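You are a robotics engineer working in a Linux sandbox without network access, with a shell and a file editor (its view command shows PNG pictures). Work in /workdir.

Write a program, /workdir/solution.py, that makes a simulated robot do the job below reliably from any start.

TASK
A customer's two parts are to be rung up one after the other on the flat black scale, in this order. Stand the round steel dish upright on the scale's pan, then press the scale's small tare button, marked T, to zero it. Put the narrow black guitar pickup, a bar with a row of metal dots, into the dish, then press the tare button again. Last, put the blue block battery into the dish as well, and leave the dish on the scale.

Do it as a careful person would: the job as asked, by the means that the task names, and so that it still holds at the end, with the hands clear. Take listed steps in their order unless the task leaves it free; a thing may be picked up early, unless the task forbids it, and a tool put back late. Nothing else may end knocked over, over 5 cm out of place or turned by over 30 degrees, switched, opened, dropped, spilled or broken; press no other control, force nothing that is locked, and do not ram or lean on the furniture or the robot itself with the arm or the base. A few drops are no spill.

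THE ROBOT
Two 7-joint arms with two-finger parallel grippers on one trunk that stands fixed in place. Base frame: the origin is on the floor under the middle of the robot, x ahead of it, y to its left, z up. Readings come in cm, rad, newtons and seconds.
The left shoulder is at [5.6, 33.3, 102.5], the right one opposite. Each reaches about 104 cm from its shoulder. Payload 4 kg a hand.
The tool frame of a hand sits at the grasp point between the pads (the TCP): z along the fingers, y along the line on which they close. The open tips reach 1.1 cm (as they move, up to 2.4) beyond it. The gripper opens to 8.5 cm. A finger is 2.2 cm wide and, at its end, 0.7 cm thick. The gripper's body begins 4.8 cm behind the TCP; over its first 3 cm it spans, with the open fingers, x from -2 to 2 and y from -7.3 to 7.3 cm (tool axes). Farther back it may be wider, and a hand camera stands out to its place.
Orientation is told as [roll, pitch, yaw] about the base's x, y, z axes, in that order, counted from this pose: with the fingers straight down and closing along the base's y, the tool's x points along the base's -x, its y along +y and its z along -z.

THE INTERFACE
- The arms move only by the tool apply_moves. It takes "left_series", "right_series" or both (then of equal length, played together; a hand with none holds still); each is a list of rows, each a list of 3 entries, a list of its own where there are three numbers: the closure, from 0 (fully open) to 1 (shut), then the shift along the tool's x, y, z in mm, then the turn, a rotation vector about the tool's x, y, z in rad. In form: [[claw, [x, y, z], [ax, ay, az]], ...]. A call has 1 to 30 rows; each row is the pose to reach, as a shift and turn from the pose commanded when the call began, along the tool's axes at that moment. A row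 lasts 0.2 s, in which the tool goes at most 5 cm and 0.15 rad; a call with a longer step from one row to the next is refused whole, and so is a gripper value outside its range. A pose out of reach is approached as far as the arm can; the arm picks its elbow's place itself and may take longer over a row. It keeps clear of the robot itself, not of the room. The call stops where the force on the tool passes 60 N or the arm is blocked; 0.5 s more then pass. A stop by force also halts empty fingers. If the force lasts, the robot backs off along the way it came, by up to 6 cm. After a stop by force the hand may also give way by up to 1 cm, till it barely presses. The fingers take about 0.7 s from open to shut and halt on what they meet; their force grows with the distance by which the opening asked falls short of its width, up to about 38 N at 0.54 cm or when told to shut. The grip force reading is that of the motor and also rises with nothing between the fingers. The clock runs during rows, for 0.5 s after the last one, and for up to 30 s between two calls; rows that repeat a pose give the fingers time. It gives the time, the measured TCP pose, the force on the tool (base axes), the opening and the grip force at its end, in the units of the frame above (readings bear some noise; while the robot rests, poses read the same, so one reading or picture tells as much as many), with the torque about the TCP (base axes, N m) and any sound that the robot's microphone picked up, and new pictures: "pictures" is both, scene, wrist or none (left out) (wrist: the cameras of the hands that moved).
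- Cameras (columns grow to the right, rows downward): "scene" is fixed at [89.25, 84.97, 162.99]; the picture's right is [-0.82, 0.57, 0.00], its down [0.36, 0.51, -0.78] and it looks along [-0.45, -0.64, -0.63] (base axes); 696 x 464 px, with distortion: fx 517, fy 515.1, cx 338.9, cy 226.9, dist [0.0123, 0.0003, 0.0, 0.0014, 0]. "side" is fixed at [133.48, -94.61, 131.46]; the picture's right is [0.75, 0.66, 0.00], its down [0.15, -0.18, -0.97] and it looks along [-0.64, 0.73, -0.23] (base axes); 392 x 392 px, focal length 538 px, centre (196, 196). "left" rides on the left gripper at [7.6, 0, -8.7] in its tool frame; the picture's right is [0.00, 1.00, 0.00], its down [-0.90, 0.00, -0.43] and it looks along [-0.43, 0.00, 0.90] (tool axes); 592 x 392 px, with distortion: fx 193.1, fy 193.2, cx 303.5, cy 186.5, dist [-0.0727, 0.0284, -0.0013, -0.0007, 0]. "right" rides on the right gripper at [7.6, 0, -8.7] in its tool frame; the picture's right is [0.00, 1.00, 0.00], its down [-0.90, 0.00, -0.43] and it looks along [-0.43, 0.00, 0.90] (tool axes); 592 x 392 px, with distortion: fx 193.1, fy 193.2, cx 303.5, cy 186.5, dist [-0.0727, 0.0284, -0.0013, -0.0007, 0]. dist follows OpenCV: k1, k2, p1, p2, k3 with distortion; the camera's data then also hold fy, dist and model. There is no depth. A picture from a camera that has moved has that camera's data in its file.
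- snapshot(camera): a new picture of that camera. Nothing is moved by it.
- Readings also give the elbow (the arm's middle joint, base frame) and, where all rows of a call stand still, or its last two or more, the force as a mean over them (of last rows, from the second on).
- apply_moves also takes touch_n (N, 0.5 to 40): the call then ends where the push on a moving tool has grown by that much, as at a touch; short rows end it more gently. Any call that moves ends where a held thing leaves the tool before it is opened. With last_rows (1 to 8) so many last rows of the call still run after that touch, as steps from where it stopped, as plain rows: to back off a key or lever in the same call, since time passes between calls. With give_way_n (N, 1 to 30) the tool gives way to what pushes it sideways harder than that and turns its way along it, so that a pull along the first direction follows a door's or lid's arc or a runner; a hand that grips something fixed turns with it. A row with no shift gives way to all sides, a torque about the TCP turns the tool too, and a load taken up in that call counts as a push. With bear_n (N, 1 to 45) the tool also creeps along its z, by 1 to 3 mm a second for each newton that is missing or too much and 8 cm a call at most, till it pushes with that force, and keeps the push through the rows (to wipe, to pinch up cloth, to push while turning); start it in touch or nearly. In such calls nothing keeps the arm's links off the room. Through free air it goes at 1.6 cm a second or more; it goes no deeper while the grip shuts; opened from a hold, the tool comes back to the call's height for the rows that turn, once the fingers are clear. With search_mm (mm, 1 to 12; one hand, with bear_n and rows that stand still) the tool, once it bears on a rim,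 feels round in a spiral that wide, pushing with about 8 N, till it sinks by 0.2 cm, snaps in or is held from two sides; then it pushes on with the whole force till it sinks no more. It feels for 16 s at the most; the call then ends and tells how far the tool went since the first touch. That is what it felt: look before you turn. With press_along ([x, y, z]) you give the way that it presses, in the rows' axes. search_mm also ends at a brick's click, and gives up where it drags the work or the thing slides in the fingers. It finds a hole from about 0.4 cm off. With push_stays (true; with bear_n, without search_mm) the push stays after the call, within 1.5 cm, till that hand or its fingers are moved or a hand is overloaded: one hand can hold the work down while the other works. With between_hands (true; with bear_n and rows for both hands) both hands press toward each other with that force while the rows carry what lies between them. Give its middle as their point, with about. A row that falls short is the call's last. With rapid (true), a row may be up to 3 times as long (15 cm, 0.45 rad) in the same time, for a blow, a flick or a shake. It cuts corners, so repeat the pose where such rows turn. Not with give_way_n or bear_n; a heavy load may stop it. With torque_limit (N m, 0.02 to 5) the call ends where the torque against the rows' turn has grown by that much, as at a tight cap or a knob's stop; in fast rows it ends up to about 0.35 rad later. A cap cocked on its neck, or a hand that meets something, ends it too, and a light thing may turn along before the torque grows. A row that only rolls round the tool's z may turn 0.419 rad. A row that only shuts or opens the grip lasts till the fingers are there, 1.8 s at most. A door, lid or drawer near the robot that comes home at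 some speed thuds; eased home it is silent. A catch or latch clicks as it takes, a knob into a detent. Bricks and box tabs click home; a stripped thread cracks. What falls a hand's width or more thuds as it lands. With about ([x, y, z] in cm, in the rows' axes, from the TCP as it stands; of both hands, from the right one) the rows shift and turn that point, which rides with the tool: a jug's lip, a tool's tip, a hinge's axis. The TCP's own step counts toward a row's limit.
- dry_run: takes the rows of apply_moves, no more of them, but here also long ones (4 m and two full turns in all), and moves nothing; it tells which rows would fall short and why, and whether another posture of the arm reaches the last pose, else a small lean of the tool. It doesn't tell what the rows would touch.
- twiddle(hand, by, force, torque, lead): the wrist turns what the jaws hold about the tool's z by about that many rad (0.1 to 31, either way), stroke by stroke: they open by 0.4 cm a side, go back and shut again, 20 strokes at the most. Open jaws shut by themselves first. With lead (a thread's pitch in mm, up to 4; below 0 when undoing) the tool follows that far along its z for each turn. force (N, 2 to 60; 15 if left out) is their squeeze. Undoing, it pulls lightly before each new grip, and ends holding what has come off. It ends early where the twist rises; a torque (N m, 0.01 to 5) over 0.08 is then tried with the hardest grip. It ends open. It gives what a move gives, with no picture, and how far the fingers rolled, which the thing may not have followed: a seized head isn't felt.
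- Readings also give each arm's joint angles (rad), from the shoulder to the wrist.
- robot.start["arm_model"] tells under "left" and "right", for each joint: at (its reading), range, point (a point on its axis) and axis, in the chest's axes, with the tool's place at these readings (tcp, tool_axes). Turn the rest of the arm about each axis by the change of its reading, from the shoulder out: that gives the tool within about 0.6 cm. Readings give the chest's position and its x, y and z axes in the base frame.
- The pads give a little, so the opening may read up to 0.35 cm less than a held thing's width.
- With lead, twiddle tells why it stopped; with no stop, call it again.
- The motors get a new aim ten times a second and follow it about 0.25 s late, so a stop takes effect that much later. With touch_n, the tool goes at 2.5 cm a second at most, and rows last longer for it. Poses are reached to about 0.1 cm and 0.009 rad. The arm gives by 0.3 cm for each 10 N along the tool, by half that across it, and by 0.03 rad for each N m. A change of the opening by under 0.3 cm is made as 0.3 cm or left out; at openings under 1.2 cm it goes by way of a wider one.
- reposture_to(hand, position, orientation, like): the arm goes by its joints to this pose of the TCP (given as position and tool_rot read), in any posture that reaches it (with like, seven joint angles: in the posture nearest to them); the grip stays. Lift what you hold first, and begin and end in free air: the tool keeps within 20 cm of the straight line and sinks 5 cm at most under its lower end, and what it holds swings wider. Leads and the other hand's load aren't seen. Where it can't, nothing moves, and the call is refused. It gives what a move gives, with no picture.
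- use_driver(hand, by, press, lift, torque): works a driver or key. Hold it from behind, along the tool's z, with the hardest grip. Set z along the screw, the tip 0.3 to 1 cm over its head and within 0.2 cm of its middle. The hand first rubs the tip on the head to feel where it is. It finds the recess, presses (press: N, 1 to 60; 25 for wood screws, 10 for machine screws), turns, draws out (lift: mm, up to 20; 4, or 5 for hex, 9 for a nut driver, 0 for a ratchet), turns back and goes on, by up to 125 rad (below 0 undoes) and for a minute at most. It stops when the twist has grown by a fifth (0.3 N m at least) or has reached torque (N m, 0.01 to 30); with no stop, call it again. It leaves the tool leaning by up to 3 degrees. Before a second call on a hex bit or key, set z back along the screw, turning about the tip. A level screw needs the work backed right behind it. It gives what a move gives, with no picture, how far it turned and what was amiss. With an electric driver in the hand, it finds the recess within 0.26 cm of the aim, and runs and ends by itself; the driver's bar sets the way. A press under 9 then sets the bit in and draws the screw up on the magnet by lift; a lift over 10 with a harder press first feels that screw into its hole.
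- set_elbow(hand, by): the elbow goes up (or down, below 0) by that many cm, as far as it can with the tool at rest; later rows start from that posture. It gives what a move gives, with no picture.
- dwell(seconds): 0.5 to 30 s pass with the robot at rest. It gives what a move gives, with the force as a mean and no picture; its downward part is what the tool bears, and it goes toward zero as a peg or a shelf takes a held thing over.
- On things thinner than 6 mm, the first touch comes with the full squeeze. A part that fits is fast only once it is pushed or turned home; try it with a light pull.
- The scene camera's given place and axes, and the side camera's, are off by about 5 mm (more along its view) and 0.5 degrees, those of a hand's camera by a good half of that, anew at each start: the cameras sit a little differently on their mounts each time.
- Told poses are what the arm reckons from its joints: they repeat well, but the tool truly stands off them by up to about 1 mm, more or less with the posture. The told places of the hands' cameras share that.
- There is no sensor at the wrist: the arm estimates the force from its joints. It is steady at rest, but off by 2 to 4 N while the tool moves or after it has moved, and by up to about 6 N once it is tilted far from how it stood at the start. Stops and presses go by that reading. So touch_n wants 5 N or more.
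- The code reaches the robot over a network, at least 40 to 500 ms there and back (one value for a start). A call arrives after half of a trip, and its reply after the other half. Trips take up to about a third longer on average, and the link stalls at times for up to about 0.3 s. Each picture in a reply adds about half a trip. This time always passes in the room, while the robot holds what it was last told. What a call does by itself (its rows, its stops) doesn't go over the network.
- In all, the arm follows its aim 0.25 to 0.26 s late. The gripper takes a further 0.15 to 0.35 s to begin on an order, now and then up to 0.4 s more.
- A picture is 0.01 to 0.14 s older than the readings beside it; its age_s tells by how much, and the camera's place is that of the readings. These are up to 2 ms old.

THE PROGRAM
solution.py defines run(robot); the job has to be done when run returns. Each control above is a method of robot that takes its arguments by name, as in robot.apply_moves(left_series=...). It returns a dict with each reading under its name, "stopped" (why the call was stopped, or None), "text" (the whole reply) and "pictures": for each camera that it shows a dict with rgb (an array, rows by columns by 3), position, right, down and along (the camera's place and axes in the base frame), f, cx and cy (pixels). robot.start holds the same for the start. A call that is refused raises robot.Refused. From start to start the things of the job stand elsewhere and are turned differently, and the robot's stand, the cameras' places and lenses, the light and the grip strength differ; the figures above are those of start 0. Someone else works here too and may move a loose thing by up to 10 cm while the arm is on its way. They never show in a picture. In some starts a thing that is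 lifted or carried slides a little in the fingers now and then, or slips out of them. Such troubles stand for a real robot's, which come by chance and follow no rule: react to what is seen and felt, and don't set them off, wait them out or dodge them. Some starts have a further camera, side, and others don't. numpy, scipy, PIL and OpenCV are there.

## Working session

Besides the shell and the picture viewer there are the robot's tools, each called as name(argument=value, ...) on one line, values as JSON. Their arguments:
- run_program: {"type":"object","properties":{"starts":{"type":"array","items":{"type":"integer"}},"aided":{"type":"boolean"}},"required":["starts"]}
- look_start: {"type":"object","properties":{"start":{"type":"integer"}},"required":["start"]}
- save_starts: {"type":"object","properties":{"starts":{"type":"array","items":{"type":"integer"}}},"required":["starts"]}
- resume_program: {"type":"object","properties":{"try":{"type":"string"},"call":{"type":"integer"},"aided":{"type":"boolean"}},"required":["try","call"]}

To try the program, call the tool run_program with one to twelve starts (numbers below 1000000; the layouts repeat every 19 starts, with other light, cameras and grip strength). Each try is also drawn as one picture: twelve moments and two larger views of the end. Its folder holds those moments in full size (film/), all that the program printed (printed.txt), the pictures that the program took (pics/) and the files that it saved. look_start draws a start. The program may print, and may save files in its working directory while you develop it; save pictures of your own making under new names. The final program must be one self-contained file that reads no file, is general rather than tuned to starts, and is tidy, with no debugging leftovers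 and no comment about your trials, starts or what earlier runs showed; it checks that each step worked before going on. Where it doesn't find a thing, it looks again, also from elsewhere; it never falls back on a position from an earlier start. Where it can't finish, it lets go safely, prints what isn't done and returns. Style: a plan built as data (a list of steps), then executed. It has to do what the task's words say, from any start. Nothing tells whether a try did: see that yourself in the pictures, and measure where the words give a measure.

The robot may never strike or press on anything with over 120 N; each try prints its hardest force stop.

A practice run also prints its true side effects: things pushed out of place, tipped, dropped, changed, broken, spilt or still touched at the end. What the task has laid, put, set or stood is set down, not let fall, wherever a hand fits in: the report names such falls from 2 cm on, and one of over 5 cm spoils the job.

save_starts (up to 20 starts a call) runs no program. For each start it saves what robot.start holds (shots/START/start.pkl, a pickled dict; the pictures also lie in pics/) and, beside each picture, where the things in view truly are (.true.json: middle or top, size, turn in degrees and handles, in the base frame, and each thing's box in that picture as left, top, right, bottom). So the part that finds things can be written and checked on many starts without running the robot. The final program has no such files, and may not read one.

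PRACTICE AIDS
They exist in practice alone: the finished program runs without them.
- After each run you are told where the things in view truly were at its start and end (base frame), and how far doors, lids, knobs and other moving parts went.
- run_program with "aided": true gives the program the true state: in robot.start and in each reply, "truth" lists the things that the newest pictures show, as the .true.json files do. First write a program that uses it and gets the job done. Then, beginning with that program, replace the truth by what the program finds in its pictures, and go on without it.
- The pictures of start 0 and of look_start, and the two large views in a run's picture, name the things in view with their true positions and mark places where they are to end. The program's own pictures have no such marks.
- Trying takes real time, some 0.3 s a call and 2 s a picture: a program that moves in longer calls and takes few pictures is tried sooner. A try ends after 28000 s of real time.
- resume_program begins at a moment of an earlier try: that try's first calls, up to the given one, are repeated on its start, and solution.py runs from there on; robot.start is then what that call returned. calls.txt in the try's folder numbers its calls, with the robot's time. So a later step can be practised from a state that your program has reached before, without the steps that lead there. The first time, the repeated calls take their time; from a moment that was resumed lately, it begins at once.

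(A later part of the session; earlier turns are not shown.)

```bash
cd /workdir && sed -n 330,900p dev/main.py
```

```text
        wood = (np.abs(above.cool) < 0.2) & (above.light > 0.7)
        votes = votes + (above.seen * (2.0 * wood - 1)).ravel()
    xy = above.xy.reshape(-1, 2)

    def sharpest_rise(yaw):
        profile = np.bincount(np.int32(2 * xy @ unit(yaw)), votes)
        rise = np.correlate(profile, np.repeat([-1, 1], 6), 'valid')
        return rise.max(), yaw, (rise.argmax() + 6) / 2

    def end_of_wood(along, votes):
        order = np.argsort(along)
        return along[order][np.cumsum(votes[order]).argmax()]

    _, yaw, front = max(sharpest_rise(yaw) for yaw in np.radians(np.arange(-20, 20.5, 0.5)))
    ahead, aside = turned(xy, -yaw).T
    votes = votes * (ahead > front) * (ahead < front + 20)
    left, right = end_of_wood(aside, votes), -end_of_wood(-aside, votes)
    return Box(turned([front + BENCH_DEPTH / 2, (left + right) / 2], yaw), yaw, z, (BENCH_DEPTH, left - right, 0))


def find_scale(view, bench, dish, centre, half):
    """The scale within half of centre, its yaw pointing from the display to the pan; or None."""
    top, face_size = bench.z + SCALE_SIZE[2], (*SCALE_SIZE[:2], 0)

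    def redrawn(centre, half, cell):
        above = Overhead(view, centre, half, top, cell)
        known = above.seen & ~above.outline(dish.corners(), 0.5) if dish else above.seen
        return above, known, (2 * above.grey - 1) * known

    above, _, evidence = redrawn(centre, half + 14, 0.5)
    offsets = np.dstack(np.meshgrid(*[np.arange(-16, 16.1, 0.5)] * 2))
    matches = []
    for yaw in np.radians(np.arange(0, 180, 10)):
        gap = Box(np.zeros(2), yaw, top, face_size).outside(offsets)
        match = correlate(evidence, np.where(gap < 0, 1.0, -1.5 * (gap < 2)))
        matches.append((match.max(), yaw, match.argmax()))
    _, yaw, cell = max(matches)
    xy = above.xy.reshape(-1, 2)[cell]

    above, known, evidence = redrawn(xy, 18, 0.12)
    face, _ = above.fit_box(above.blurred(evidence, 0.4), Box(xy, yaw, top, face_size))
    gap = face.outside(above.xy)
    body, around = known & (gap < -0.5), known & (gap > 0.5) & (gap < 2)
    if mean_over(above.seen, gap < 0) < 0.85 or mean_over(above.grey, body) < 0.8 or mean_over(above.grey, around) > 0.35:
        return None

    red, green, blue = np.moveaxis(above.rgb + 12, 2, 0)
    tint = np.log(green * green / (red * blue))
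    glow = (tint - np.median(tint[body])) * above.light
    ways = [Box(face.xy, wrapped(face.yaw + turn), bench.z, SCALE_SIZE) for turn in (0, np.pi)]
    glows = [mean_over(glow, known & (display_of(way).outside(above.xy) < 0)) for way in ways]
    return ways[np.argmax(glows)] if max(glows) > 0.04 else None


def text_length(view, scale):
    """How long the text on the scale's display is."""
    display = display_of(scale)
    above = Overhead(view, display.xy, 5, scale.top, 0.05)
    across = np.arange(-2.7, 2.71, 0.05)
    xy = display.at(np.dstack(np.meshgrid(np.arange(-0.8, 0.81, 0.05), across)))
    ink = above.sample(1 - above.shade(0.8), np.dstack([xy, np.full(xy.shape[:2], scale.top)]))
    profile = np.sort(ink, axis=1)[:, -6:].mean(axis=1)
    return float(np.ptp(across[profile >= 0.28 * profile.max()]))


def shows_zero(view, scale):
    """Whether the display's text is as short as "0 g"."""
    return text_length(view, scale) < 3.4


def fit_dish(view, scale, xy):
    """The dish nearest to xy, how well the edges of its rim and floor show (0 to 1), and the share in view."""
    above = Overhead(view, xy, 13, scale.top + DISH_HEIGHT, 0.12)
    edges = above.edges(0.15)

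    def circles(xy):
        dish = resting_dish(xy, scale)
        return np.array([dish.circle(DISH_RIM, DISH_HEIGHT), dish.circle(DISH_FLOOR, DISH_FLOOR_HEIGHT)])

    def score(xy):
        points = circles(xy)
        cells = above.cells(points)
        tangents = (np.roll(cells, 1, axis=1) - np.roll(cells, -1, axis=1)) @ [1, 1j]
        normals = -unit(2 * np.angle(tangents))
        return sum(above.sample(layer, points) * part for layer, part in zip(edges, normals)).mean()

    xy, peak = climb(score, xy, [0.5, 0.5])
    shown = float(above.sample(above.seen, circles(xy)).mean())
    return resting_dish(xy, scale), peak / max(shown, 0.5), shown


def find_dish(view, bench, scale, centre, half):
    """The dish within half of centre, or None."""
    above = Overhead(view, centre, half + 9, bench.z + DISH_HEIGHT + 0.9, 0.25)
    offsets = np.arange(-8.5, 8.6, 0.25)
    spokes = offsets + 1j * offsets[:, None]
    ring = (np.abs(np.abs(spokes) - DISH_RIM) < 0.35) * unit(2 * np.angle(spokes))
    match = sum(correlate(layer, part) for layer, part in zip(above.edges(0.25), ring))
    match[bench.outside(above.xy) > 0] = -np.inf
    fits = []
    for _ in range(3):
        xy = above.xy.reshape(-1, 2)[match.argmax()]
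        match[np.linalg.norm(above.xy - xy, axis=2) < 2.5] = -np.inf
        fits.append(fit_dish(view, scale, xy))
    dish, quality, _ = max(fits, key=lambda fit: fit[1] * fit[2])
    return dish if quality > 0.45 else None


def part_likeness(above, name, bench, scale, dish):
    """How much each cell looks like the pickup or the battery (0 to 1), and the cells where that can be told."""
    taken = above.outline(scale.corners(), 0.3) | above.outline(dish.corners(), 0.3)
    known = above.seen & (above.outline(bench.corners()) | taken)
    by_blue = above.morphed(above.morphed(above.blue, cv2.MORPH_OPEN, 0.3), cv2.MORPH_DILATE, 2.0)
    if name == 'battery':
        like = np.maximum(above.blue, above.grey * by_blue * ~taken)
        return above.morphed(like, cv2.MORPH_CLOSE, 1.5), known
    bowl = (above.outline(dish.circle(DISH_FLOOR - 0.3, DISH_FLOOR_HEIGHT))
            & above.outline(dish.circle(DISH_RIM - 0.5, DISH_HEIGHT)))
    on_steel = ramp(above.shade(3.5), 0.8, 0.55)
    on_wood = ramp(above.cool, 0.05, 0.25) * ramp(above.light, 0.95, 0.7)
    like = np.where(bowl, on_steel, on_wood) * (1 - by_blue)
    return above.morphed(like, cv2.MORPH_CLOSE, 0.9), known & (bowl | ~taken)


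def support_height(xy, scale, dish):
    """The height of what a small thing at xy lies on."""
    if dish.outside(xy) < -0.5:
        return dish.z + DISH_FLOOR_HEIGHT
    return scale.top if scale.outside(xy) < 0 else scale.z


def fit_part(view, name, bench, scale, dish, xy, sizes):
    """The part near xy in whichever of the sizes suits its outline best, and how well that does (0 to 1)."""
    z = support_height(xy, scale, dish)
    above = Overhead(view, xy, 8, z + 1.5, 0.08)
    like, known = part_likeness(above, name, bench, scale, dish)
    evidence = above.blurred((2 * like - 1) * known, 0.12)
    fits = []
    for size in sizes:
        guesses = [Box(xy, yaw, z, size) for yaw in np.radians(np.arange(0, 180, 10))]
        guesses.sort(key=lambda box: -evidence[above.outline(box.corners())].sum())
        fits += [above.fit_box(evidence, box) for box in guesses[:3]]
    part, _ = max(fits, key=lambda fit: fit[1])
    body = above.outline(part.corners())
    around = above.outline(part.corners(), 1.2) & ~body & known
    overlap = like[body & known].sum() / ((body & known).sum() + like[around].sum() + 1)
    return part, overlap * min(mean_over(known, body) / 0.7, 1)


def find_part(view, name, bench, scale, dish, centre, half):
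    """The pickup or the battery within half of centre, or None."""
    above = Overhead(view, centre, half + 5, bench.z + 1.5, 0.2)
    like, known = part_likeness(above, name, bench, scale, dish)
    count, _, stats, middles = cv2.connectedComponentsWithStats(np.uint8((like > 0.5) & known))
    fits = [(None, 0.5)]
    for blob in range(1, count):
        if 2 < stats[blob, cv2.CC_STAT_AREA] * above.cell ** 2 < 60:
            xy = above.corner + middles[blob] * above.cell
            xy += (view.eye[:2] - xy) * (support_height(xy, scale, dish) - bench.z) / (view.eye[2] - above.z)
            fits.append(fit_part(view, name, bench, scale, dish, xy, RESTING_SIZES[name]))
    return max(fits, key=lambda fit: fit[1])[0]


# -------------------------------------------------------------------------------------------------------- arms

class Arm:
    """One arm with its gripper and its hand camera."""

    def __init__(self, robot, side):
        self.robot, self.side, self.reply = robot, side, robot.start
        self.sign = 1 if side == 'left' else -1
        self.shoulder = SHOULDER * [1, self.sign, 1]
        self.home = HOME * [1, self.sign, 1, 1, 1, 1]
        model = robot.start['arm_model'][side]
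        self.roll_sign = np.sign(np.dot(model['axis'][6], model['tool_axes'][2]))
        self.claw = 0.0

    def reading(self, name):
        return self.reply[f'{self.side}_{name}']

    @property
    def opening(self):
        return self.reading('grip_width')

    @property
    def holding(self):
        return self.claw == 1 and self.opening > 0.1

    @property
    def pose(self):
        """The measured pose, its heading counted on as the last joint has turned."""
        position = np.array(self.reading('position'))
        rotation = Rotation.from_euler('xyz', self.reading('tool_rot')) * Rotation.from_euler('z', np.pi)
        heading, lean, tilt = rotation.as_euler('ZXY')
        by_joint = self.bearing(position[:2]) - self.roll_sign * self.reading('joint angles')[6]
        return np.r_[position, by_joint + wrapped(heading - by_joint), -tilt, lean]

    def bearing(self, xy):
        return float(np.arctan2(xy[1] - self.shoulder[1], xy[0] - self.shoulder[0]))

    def heading_for(self, xy, direction):
        """A direction as a heading that the wrist can take at xy, or None."""
        turn = wrapped(direction - self.bearing(xy))
        return self.bearing(xy) + turn if abs(turn) < WRIST_TURN else None

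    def overreach(self, pose, slack=0.0):
        """By how much a pose is too far out, as a level vector."""
        wrist = drawn_back(pose, WRIST_TO_TCP)[:3] - self.shoulder
        radius = np.sqrt(max((WRIST_REACH + slack) ** 2 - wrist[2] ** 2, 0))
        return wrist[:2] * max(1 - radius / np.linalg.norm(wrist[:2]), 0)

    def reaches(self, pose):
        return not self.overreach(pose).any()

    def apply(self, rows, **options):
        self.reply = {**self.reply, 'heard': None, **self.robot.apply_moves(**{f'{self.side}_series': rows}, **options)}
        return self.reply['stopped']

    def grip(self, opening):
        claw = float(np.clip(1 - opening / FULL_OPENING, 0, 1))
        if claw != self.claw:
            self.claw = claw
            self.apply([[claw, [0, 0, 0], [0, 0, 0]]])

    def move(self, *goals, step=3.5, **options):
        """Goes through poses in straight lines, keeping within reach; tells why it was stopped, or None."""
        poses = [self.pose]
        for goal in goals:
            change = goal - poses[-1]
            count = int(np.ceil(max(np.linalg.norm(change[:3]) / step, np.abs(change[3:]).sum() / 0.13, 1)))
            poses += list(np.linspace(poses[-1], goal, count + 1)[1:])
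        poses = [pose - np.r_[self.overreach(pose, 1.0), 0, 0, 0, 0] for pose in poses[1:]]
        for first in range(0, len(poses), 22):
            now = self.pose
            axes = tool_axes(*now[3:])
            rows = [[self.claw, (10 * (pose[:3] - now[:3]) @ axes).tolist(),
                     Rotation.from_matrix(axes.T @ tool_axes(*pose[3:])).as_rotvec().tolist()]
                    for pose in poses[first:first + 22]]
            if self.apply(rows, **options):
                return self.reply['stopped']
        return None

    def travel(self, goal, safe_z):
        """Goes to a pose by way of a safe height, where alone it shifts and turns."""
        ends = [raised(pose, max(safe_z - pose[2], 0)) for pose in (self.pose, goal)]
        if self.move(*ends, goal):
            self.move(raised(self.pose, 5))
            raise Failure(f'the {self.side} arm met something on its way')

    def feel_to(self, goal, expected, step, force):
        """Creeps to a goal till it touches; tells how far short it ended. An unexpected touch is tried again."""
        short = np.inf
        for _ in range(3):
            was_holding = self.holding
            stopped = self.move(goal, step=step, touch_n=force)
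            before, short = short, distance(self.pose[:3], goal[:3])
            if not stopped or short < expected or abs(short - before) < 0.3 or was_holding != self.holding:
                break
            self.move(self.pose + np.r_[(self.pose - goal)[:3] * 0.5 / short, 0, 0, 0])
        return short

    def view(self):
        picture = self.robot.snapshot(camera=self.side)['pictures'][self.side]
        return View(picture, self.pose, self.opening)


# --------------------------------------------------------------------------------------------------------- job

class Job:
    """The steps of the plan, and what is known of the bench and of the things on it."""

    def __init__(self, robot):
        self.arms = [Arm(robot, 'left'), Arm(robot, 'right')]
        self.bench = None
        self.things = dict.fromkeys(['scale', 'dish', *RESTING_SIZES])
        self.busy = None

    @property
    def scale(self):
        return self.things['scale']

    @property
    def dish(self):
        return self.things['dish']

    @property
    def safe_z(self):
        return (self.bench.z if self.bench else BENCH_HEIGHT) + SAFE_HEIGHT

    def others(self, name):
        return [thing for other, thing in self.things.items() if thing and other != name]

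    def in_dish(self, part):
        return self.dish.outside(part.xy) < -1

    # Looking

    def take(self, arm):
        """Makes this the arm that works over the bench; the other waits at home."""
        if self.busy and self.busy is not arm:
            self.busy.travel(self.busy.home, self.safe_z)
        self.busy = arm
        return arm

    def arm_for(self, xy):
        """The arm on the side of xy; near the middle the one at work goes on."""
        if self.busy and xy[1] * self.busy.sign > -8:
            return self.busy
        return self.arms[0] if xy[1] > 0 else self.arms[1]

    def find(self, view, name, centre, half):
        if name == 'scale':
            return find_scale(view, self.bench, self.dish, centre, half)
        if name == 'dish':
            return self.scale and find_dish(view, self.bench, self.scale, centre, half)
        return self.scale and self.dish and find_part(view, name, self.bench, self.scale, self.dish, centre, half)

    def observe(self, view, names, centre, half):
        """Notes where the named things are, as far as a view shows them around centre; tells which it shows."""
        seen = set()
        for name in names:
            thing = self.find(view, name, centre, half)
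            if thing:
                self.things[name] = thing
                seen.add(name)
        return seen

    def look_down_on(self, arm, xy, big):
        """A view from over xy, from a little higher for a big thing; and the things that it shows."""
        short, height = (9.5, 3.0) if big else (6.0, 0.0)
        bearing = arm.bearing(xy)
        self.take(arm).travel(np.r_[xy - short * unit(bearing), self.safe_z + height, bearing, CAMERA_DOWN, 0], self.safe_z)
        arm.grip(FULL_OPENING)
        view = arm.view()
        near = [name for name, thing in self.things.items() if thing and thing.outside(xy) < 12]
        if 'dish' in near:
            near.insert(0, 'dish')      # it may hide part of the scale, which in turn tells how high it stands
        return view, self.observe(view, near, xy, 18)

    def search(self, name):
        """Looks over the bench from one lookout after another; yields each time that the thing shows."""
        last = self.things[name]
        arms = self.arms if last is None or last.xy[1] > 0 else self.arms[::-1]
        for shift, arm in itertools.product(LOOKOUTS, arms):
            self.take(arm).travel(arm.home + np.r_[np.multiply(shift, [1, arm.sign, 1]), 0, 0, 0], self.safe_z)
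            arm.grip(FULL_OPENING)
            if self.observe(arm.view(), [name], self.bench.xy, np.array(self.bench.size[:2]) / 2):
                yield

    def locate(self, name, arm=None):
        """Finds a thing afresh and views it from above; gives the arm that did, and the view."""
        for _ in itertools.chain([None] if self.things[name] else [], self.search(name)):
            for _ in range(3):
                xy = self.things[name].xy
                looker = arm or self.arm_for(xy)
                view, seen = self.look_down_on(looker, xy, big=name in ('scale', 'dish'))
                if name not in seen:
                    break
                if distance(self.things[name].xy, xy) < 3:
                    return looker, view
        raise Failure(f'the {name} is nowhere to be seen')

    def still_there(self, arm, name):
        """Checks in the hand camera that a thing is where it was seen, and notes its place more closely."""
        thing = self.things[name]
        if name == 'dish':
            now, quality, _ = fit_dish(arm.view(), self.scale, thing.xy)
        else:
            now, quality = fit_part(arm.view(), name, self.bench, self.scale, self.dish, thing.xy, [thing.size])
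        if quality < 0.4 or distance(now.xy, thing.xy) > 1.6:
            return False
        thing.xy = now.xy
        return True

    # Choosing how to take and where to put

    def dish_grasp(self, arm):
        """A grasp of the dish's wall on the robot's side, and its heading."""
        grasp = Grasp((0, -arm.sign * (DISH_RIM - 0.2)), DISH_HEIGHT - 0.1, 0, -arm.sign * DISH_WALL_FLARE, 3.5)
        options = []
        for turn in (0, 0.2, -0.3, -0.6, -0.9):
            heading = arm.bearing(self.dish.xy) + arm.sign * (np.pi / 2 + turn)
            pose = grasp.pose(self.dish.xy, self.dish.z, heading)
            if arm.reaches(pose):
                room = clearance(hand_points(pose, grasp.opening), self.others('dish'))
                options.append((abs(turn) + 3 * max(0.8 - room, 0), heading))
        if not options:
            raise Failure('the dish is out of reach')
        return grasp, min(options)[1]

    def part_grasps(self, arm, name):
        """Yields each way to take a part from above: a cost, the grasp, its heading and the part's size in it."""
        part = self.things[name]
        length, width, height = part.size
        slack = 0.25 if height < 4 else 1.0
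        shifts = (0, -1.5, 1.5, -2.6, 2.6) if length > 6 else (0,)
        for quarter, skew, shift in itertools.product(range(4), (0, -0.25, 0.25, -0.5, 0.5), shifts):
            along, across = (width, length) if quarter % 2 else (length, width)
            heading = arm.heading_for(part.xy, part.yaw + quarter * np.pi / 2 + skew)
            if heading is None or across > 5:
                continue
            span = (across + (FINGER_WIDTH + 2 * abs(shift)) * np.sin(abs(skew))) / np.cos(skew)
            for tilt in np.arange(0, 0.8, 0.05):
                grasps = [Grasp((shift + 1.1 * np.sin(tilt), 0), shut_depth(tilt) + slack, tilt, 0, span + spare)
                          for spare in (3.0, 1.7)]
                over_dish = grasps[0].pose(self.dish.xy, self.dish.top + 2, arm.bearing(self.dish.xy))
                if arm.reaches(raised(grasps[0].pose(part.xy, part.z, heading), 3)) and arm.reaches(over_dish):
                    cost = (tilt + 1.5 * abs(skew) + 0.2 * abs(shift) + 0.3 * (quarter % 2)
                            + 0.1 * abs(heading - arm.bearing(self.dish.xy)))
                    for grasp, narrowness in zip(grasps, (0, 0.4)):
                        yield cost + narrowness, grasp, heading, (along, across, height)
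                    break

    def part_grasp(self, arm, name):
        """The plainest grasp of a part that leaves room for the fingers, its heading, the size in it and that room."""
        part, options = self.things[name], []
        for cost, grasp, heading, size in self.part_grasps(arm, name):
            obstacles = [thing for thing in self.others(name) if thing.top > part.z + 0.1]
            room = clearance(hand_points(grasp.pose(part.xy, part.z, heading), grasp.opening), obstacles)
            options.append((cost + 2 * max(1.2 - room, 0) + 5 * max(0.4 - room, 0), grasp, heading, size, room))
        if not options:
            raise Failure(f'the {name} is out of reach')
        return min(options, key=lambda option: option[0])[1:]

    def spot_in_dish(self, arm, name, grasp, size, aside):
        """Where and at what heading a held part goes down with room to the wall and to what lies there already."""
        dish, bearing = self.dish, arm.bearing(self.dish.xy)
        floor = dish.z + DISH_FLOOR_HEIGHT
        wish = dish.xy + turned([0, aside], bearing)
        spots = wish + np.array(list(itertools.product(np.arange(-7, 7.1, 0.5), repeat=2)))
        inside = [self.things[other] for other in RESTING_SIZES
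                  if other != name and self.things[other] and self.in_dish(self.things[other])]
        options = []
        for turn in (0, -0.4, 0.4, -0.8, 0.8, -1.2, 1.2, -1.6, 1.6):
            heading = bearing + turn
            hand = hand_points(grasp.pose(np.zeros(2), floor, heading), size[1] + 1.2)
            body = Box(np.zeros(2), heading, floor, size).corners()
            points = np.r_[hand[hand[:, 2] < dish.top], (body[:, None] + body).reshape(-1, 3) / 2]
            xy = spots[:, None] + points[:, :2]
            room = (DISH_FLOOR - DISH_RIM - dish.outside(xy)).min(axis=1)
            for part in inside:
                room = np.minimum(room, np.maximum(part.outside(xy), points[:, 2] - part.top).min(axis=1))
            costs = 3 * np.maximum(1.0 - room, 0) + 0.2 * np.linalg.norm(spots - wish, axis=1) + 0.3 * abs(turn)
            spot = spots[costs.argmin()]
            beyond = np.linalg.norm(arm.overreach(grasp.pose(spot, dish.top, heading)))
            options.append((costs.min() + 5 * beyond, spot, heading))
        return min(options, key=lambda option: option[0])[1:]

    # Handling

    def pick(self, arm, name, grasp, heading, widths):
        """Takes hold of a thing, checking on the way in that it hasn't been moved; tells whether it holds."""
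        thing = self.things[name]
        away = drawn_back if name == 'dish' else raised
        arm.grip(grasp.opening)
        arm.travel(away(grasp.pose(thing.xy, thing.z, heading), 5.2), self.safe_z)
        if not self.still_there(arm, name):
            return False
        pose = grasp.pose(thing.xy, thing.z, heading)
        arm.move(away(pose, 4.8))
        leeway = 1.2 if name == 'dish' else 0.7
        if arm.feel_to(pose, leeway, step=0.5, force=8) < leeway and self.still_there(arm, name):
            arm.grip(0)
            if arm.holding and widths[0] < arm.opening < widths[1]:
                return True
            arm.grip(grasp.opening)
        arm.move(away(arm.pose, 5))
        return False

    def carry(self, arm, name, grasp, xy, heading, lowest, radius, margin):
        """Carries a held thing to over xy, rising only as far as what is under its way needs; tells whether it holds."""
        now = arm.pose
        start, end = np.r_[now[:2] + turned(grasp.offset, now[3]), now[3]], np.r_[xy, heading]
        path = np.linspace(start, end, 2 + int(max(distance(start[:2], xy) / 2.0, abs(heading - now[3]) / 0.12)))
        tops = [max([lowest] + [thing.top for thing in self.others(name) if thing.outside(place[:2]) < radius])
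                for place in path]
        runs = np.linalg.norm(path[:, None, :2] - path[:, :2], axis=2)
        heights = (np.array(tops) - runs).max(axis=1) + margin
        stopped = arm.move(*[grasp.pose(place[:2], z, place[2]) for place, z in zip(path, heights)], step=2.5)
        if not arm.holding:
            self.note_drop(arm, name, grasp)
        elif stopped:
            raise Failure(f'the {name} met something on its way')
        return arm.holding

    def note_drop(self, arm, name, grasp):
        """Takes a thing that has left the fingers to be under them, till it is seen again."""
        pose = arm.pose
        self.things[name].xy = pose[:2] + turned(grasp.offset, pose[3])

    def set_down(self, arm, name, grasp, xy, z, heading):
        """Lowers a held thing till it rests, lets go and draws the hand away."""
        arm.feel_to(grasp.pose(xy, z - 1.2, heading), 1.7, step=0.25, force=6)
        self.note_drop(arm, name, grasp)
        if name == 'dish':
            arm.grip(3.0)
            arm.move(drawn_back(arm.pose, 5))
        else:
            arm.grip(arm.opening + 1.2)
            arm.move(raised(arm.pose, 6))

    def let_go(self):
        """Sets down whatever is held where it is, and brings both hands clear."""
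        for arm in self.arms:
            if arm.holding:
                lowest = self.bench.z + shut_depth(0)
                arm.feel_to(raised(arm.pose, lowest - arm.pose[2]), 0, step=0.25, force=6)
                arm.grip(arm.opening + 1.5)
                arm.move(drawn_back(arm.pose, 5))
        if self.busy:
            self.busy.travel(self.busy.home, self.safe_z)

    # The steps

    def survey(self):
        """Brings both hands home and finds the bench, the scale, the dish and as many of the parts as show."""
        for arm in self.arms:
            now = arm.pose
            arm.move(np.r_[now[0] + 4, arm.home[1], arm.home[2] + 1, now[3] / 2, 0, 0], arm.home)
        views = [arm.view() for arm in self.arms]
        self.bench = find_bench(views, BENCH_HEIGHT)
        for name in self.things:
            for view in views[::-1] if name in RESTING_SIZES else views:
                if self.observe(view, [name], self.bench.xy, np.array(self.bench.size[:2]) / 2):
                    break
            if not self.things[name] and name not in RESTING_SIZES:
                self.locate(name)

    def off_pan(self):
        return distance(self.dish.xy, self.scale.at(PAN))

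    def stand_dish(self, tolerance):
        """Sees to it that the dish stands on the pan, no farther than tolerance from its middle."""
        arm = self.arm_for(self.dish.xy)
        for _ in range(ATTEMPTS):
            self.locate('scale', arm)
            arm, _ = self.locate('dish')
            if self.off_pan() < tolerance:
                return
            grasp, heading = self.dish_grasp(arm)
            if not self.pick(arm, 'dish', grasp, heading, (0.1, 1.2)):
                continue
            for _ in range(3):
                pan = self.scale.at(PAN)
                heading = arm.bearing(pan) + arm.sign * np.pi / 2
                if not self.carry(arm, 'dish', grasp, pan, heading, self.bench.z, DISH_RIM + 2.5, 3.0):
                    break
                self.things['dish'] = Dish(pan, arm.pose[2] - grasp.depth, np.zeros(2))
                watcher = self.arms[arm is self.arms[0]]
                scale = self.find(watcher.view(), 'scale', pan, 14)
                if not scale or distance(scale.at(PAN), pan) < 2:
                    self.set_down(arm, 'dish', grasp, pan, self.scale.top, heading)
                    self.things['dish'] = resting_dish(self.dish.xy, self.scale)
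                    break
                self.things['scale'] = scale
        raise Failure("the dish doesn't stay on the pan")

    def press_pose(self, arm):
        """The pose at which the shut fingers just touch the tare button, turned to keep clear of the dish."""
        button, options = self.scale.at(TARE_BUTTON), []
        for turn, tilt in itertools.product(np.radians(np.arange(-180, 180, 30)), (0, 0.08, 0.16, 0.24)):
            heading = arm.heading_for(button, self.scale.yaw + turn)
            if heading is not None:
                poke = Grasp((finger_tip(0) * np.sin(tilt), 0), shut_depth(tilt), tilt, 0, 0)
                pose = poke.pose(button, self.scale.top + BUTTON_HEIGHT, heading)
                if arm.reaches(pose):
                    room = clearance(hand_points(pose, 0), self.others('scale'))
                    options.append((0.2 * abs(turn) + 5 * tilt + 2 * max(1.2 - room, 0), pose))
        if not options:
            raise Failure('the tare button is out of reach')
        return min(options, key=lambda option: option[0])[1]
```

```bash
cd /workdir && cat dev/shim.py dev/build.sh; ls runs | tail -30
```

```text
# ---- development shim ----
import pickle as _pickle, builtins as _b, traceback as _tb, time as _time
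np.set_printoptions(precision=2, suppress=True, linewidth=220)
_OUT = open('dbg.txt', 'w'); _LOG = []
def _p(*a): _b.print(*a, file=_OUT, flush=True)
def _fmt(v):
    if isinstance(v, Box): return f'Box({v.xy} y{np.degrees(v.yaw):.0f} z{v.z:.2f} {v.size})'
    if isinstance(v, Dish): return f'Dish({v.xy} z{v.z:.2f} {v.slope})'
    if isinstance(v, Grasp): return f'Grasp({np.array(v.offset)} d{v.depth:.2f} t{v.tilt:.2f} o{v.opening:.1f})'
    if isinstance(v, Arm): return v.side
    if isinstance(v, View): return f'view{v.index}'
    if isinstance(v, (float, np.floating)): return f'{v:.2f}'
    if isinstance(v, (tuple, list)): return '(' + ', '.join(_fmt(x) for x in v) + ')'
    return str(v)
def _trace(owner, name, args=True, skip=1):
    f = owner[name] if isinstance(owner, dict) else getattr(owner, name)
    def g(*a, **k):
        r = f(*a, **k)
        _p(f'  {name}', _fmt(a[skip:]) if args is True else _fmt([a[i] for i in args]), '->', _fmt(r))
        return r
    if isinstance(owner, dict): owner[name] = g
    else: setattr(owner, name, g)
for _n in ('find', 'still_there', 'dish_grasp', 'part_grasp', 'spot_in_dish', 'pick', 'carry', 'set_down', 'press_button', 'press_pose', 'drag_clear'):
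    if hasattr(Job, _n): _trace(Job, _n, (1, 2) if _n in ('find', 'pick', 'carry', 'set_down', 'spot_in_dish') else True)
_trace(Arm, 'feel_to', (0,)); _trace(globals(), 'text_length', (0,))
_trace(globals(), 'fit_part', (0, 1)); 
_fd = fit_dish
def fit_dish(*a):
    r = _fd(*a)
    if r[1] > 0.3: _p('    fit_dish', _fmt(a[0]), _fmt(r))
    return r
_view = Arm.view
def _view2(self):
    r = self.robot.snapshot(camera=self.side); pic = r['pictures'][self.side]
    v = View(pic, self.pose, self.opening); v.index = len(_LOG)
    _LOG.append((self.side, pic, self.pose, self.opening, r.get('truth')))
    _p(f'view{v.index}', self.side, self.pose, self.opening, [(t['name'][-7:], t.get('centre') or t.get('top'), t.get('yaw'), t.get('tilt')) for t in r.get('truth') or [] if t['name'][-7:] in ('ts dish', ' pickup', 'battery', 'ale pan')])
    return v
Arm.view = _view2
_apply = Arm.apply
def _apply2(self, rows, **o):
    s = _apply(self, rows, **o)
    if s or self.reply.get('heard') or len(rows) == 1:
        _p('   ', self.side, len(rows), self.pose, 'w', self.opening, 'F', self.reading('contact_force'), 'STOP' if s else '', (s or '')[:75], self.reply.get('heard') or '')
    return s
Arm.apply = _apply2
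_move = Arm.move
def _move2(self, *goals, **o):
    s = _move(self, *goals, **o)
    e = self.pose - goals[-1]
    if not s and (np.abs(e[:3]).max() > 0.35 or np.abs(e[3:]).max() > 0.03): _p('    SHORT', self.side, goals[-1], e)
    return s
Arm.move = _move2
for _n in {s[1] for s in PLAN}:
    def _w(f, n):
        def g(self, *a, **k):
            _p('STEP', n, a, k, 'clock', max(x.reply['clock'] for x in self.arms)); return f(self, *a, **k)
        return g
    setattr(Job, _n, _w(getattr(Job, _n), _n))
_run = run
def run(robot):
    try:
        _run(robot)
    except Exception:
        _p(_tb.format_exc()); raise
    finally:
        _pickle.dump(_LOG, open('log.pkl', 'wb'))
#!/bin/sh
# usage: build.sh [final | extra files...]
cd /workdir
if [ "$1" = final ]; then cp dev/main.py solution.py; else cat dev/main.py dev/shim.py "$@" > solution.py; fi
python -m py_compile solution.py && rm -rf __pycache__
002_start0
003_start0
004_start0
004_start1
004_start2
005_start0
006_start1
006_start2
006_start3
006_start4
006_start5
006_start6
006_start7
006_start8
006_start9
007_start10
007_start11
007_start12
007_start13
007_start14
007_start15
007_start16
007_start17
007_start18
```

```bash
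cd /workdir && sed -n 900,985p dev/main.py; sh dev/build.sh
```

```text
        return min(options, key=lambda option: option[0])[1]

    def press_button(self, arm):
        """Presses the tare button and tells whether it clicked. Where it gave way tells the bench's exact height."""
        pose = self.press_pose(arm)
        arm.grip(0)
        arm.travel(raised(pose, 4), self.safe_z)
        arm.move(raised(pose, 1.2))
        arm.feel_to(raised(pose, -1.2), 1.7, step=0.15, force=6)
        clicked = 'click' in str(arm.reply['heard'])
        error = arm.pose[2] - (pose[2] - BUTTON_TRAVEL)
        arm.move(raised(pose, 4))
        if clicked and abs(error) < 1:
            for thing in [self.bench, *self.others(None)]:
                thing.z += error
        return clicked

    def tare(self):
        """Presses the tare button till the display shows zero."""
        button = self.scale.at(TARE_BUTTON)
        arm = self.arms[0] if button[1] > 3 else self.arms[1]
        self.locate('scale', arm)
        if self.off_pan() > 2.2:
            self.stand_dish(1.2)
        for _ in range(3):
            clicked = self.press_button(arm)
            _, view = self.locate('scale', arm)
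            if shows_zero(view, self.scale):
                return
        if not clicked:
            raise Failure("the tare button doesn't take")
        print("The tare button clicked, but the display doesn't read as zero.")

    def put_in_dish(self, name, aside):
        """Puts a part into the dish, if it can that far to the left of the middle."""
        for _ in range(ATTEMPTS):
            arm, _ = self.locate(name)
            if self.in_dish(self.things[name]):
                return
            grasp, heading, size, room = self.part_grasp(arm, name)
            if not self.pick(arm, name, grasp, heading, (1.0, 5.5)):
                continue
            for _ in range(3):
                before = self.dish.xy
                spot, heading = self.spot_in_dish(arm, name, grasp, size, aside)
                if not self.carry(arm, name, grasp, spot, heading, self.bench.z + 1.5, 6.5, 2.0):
                    break
                self.observe(arm.view(), ['dish'], before, 12)
                if distance(self.dish.xy, before) < 1:
                    self.set_down(arm, name, grasp, spot, self.dish.z + DISH_FLOOR_HEIGHT, heading)
                    break
        raise Failure(f"the {name} doesn't get into the dish")

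    def check_result(self):
        arm, view = self.locate('scale', self.busy)
        if self.off_pan() > 2.2:
            self.stand_dish(1.2)
            arm, view = self.locate('scale', self.busy)
        for name in RESTING_SIZES:
            if not self.in_dish(self.things[name]):
                raise Failure(f"the {name} isn't in the dish")
        if shows_zero(view, self.scale):
            raise Failure("the display doesn't show the battery's weight")


def run(robot):
    job, done = Job(robot), 0
    try:
        for _, method, arguments in PLAN:
            getattr(job, method)(**arguments)
            done += 1
    except (Failure, robot.Refused) as trouble:
        print(f'Stopped: {trouble}.')
    try:
        job.let_go()
    except (Failure, robot.Refused) as trouble:
        print(f"The hands couldn't be brought home: {trouble}.")
    for label, _, _ in PLAN[done:]:
        print(f'Not done: {label}.')
    if done == len(PLAN):
        print('Done: both parts are in the dish on the scale, which was tared before each.')
```

run_program(starts=[1], aided=true)

```text
start 1: the program ran to its end; ended at 155 s after 88 calls; force stops 0; side effects: none; picture: runs/008_start1/film.png
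truly, at the start (base frame, cm): steel parts dish middle [64.6, 22.3, 92.2], turned -160.0 degrees; kitchen scale pan top [69.8, 0.0, 91.9], turned -90.0 degrees; kitchen scale tare button middle [59.4, -5.5, 92.0], slid to -0.0 (shut 0.0, open 0.2); spare guitar pickup middle [75.0, -17.5, 90.9], turned 31.0 degrees; block battery middle [60.2, -46.7, 92.5], turned 114.0 degrees; kitchen scale middle [68.0, 0.0, 91.0], turned -90.0 degrees
truly, at the end (base frame, cm): steel parts dish middle [70.3, 0.1, 94.0], turned -170.0 degrees; kitchen scale pan top [69.8, 0.0, 91.9], turned -90.0 degrees; kitchen scale tare button middle [59.4, -5.5, 92.0], slid to -0.0 (shut 0.0, open 0.2); spare guitar pickup middle [69.2, 2.2, 94.1], turned 28.0 degrees; block battery middle [72.4, -1.7, 95.7], turned -152.0 degrees; loose guitar neck middle [82.4, 51.5, 91.2], turned -89.0 degrees
truly, parts that move: kitchen scale tare button slides from 0 (shut) to 2 (open) mm: -0 at the start, -0 to 1.5 on the way, -0 at the end; white jig wire turns from -8 (shut) to 22 (open) degrees: 12 at the start, 12 to 12 on the way, 12 at the end
Done: both parts are in the dish on the scale, which was tared before each.
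```

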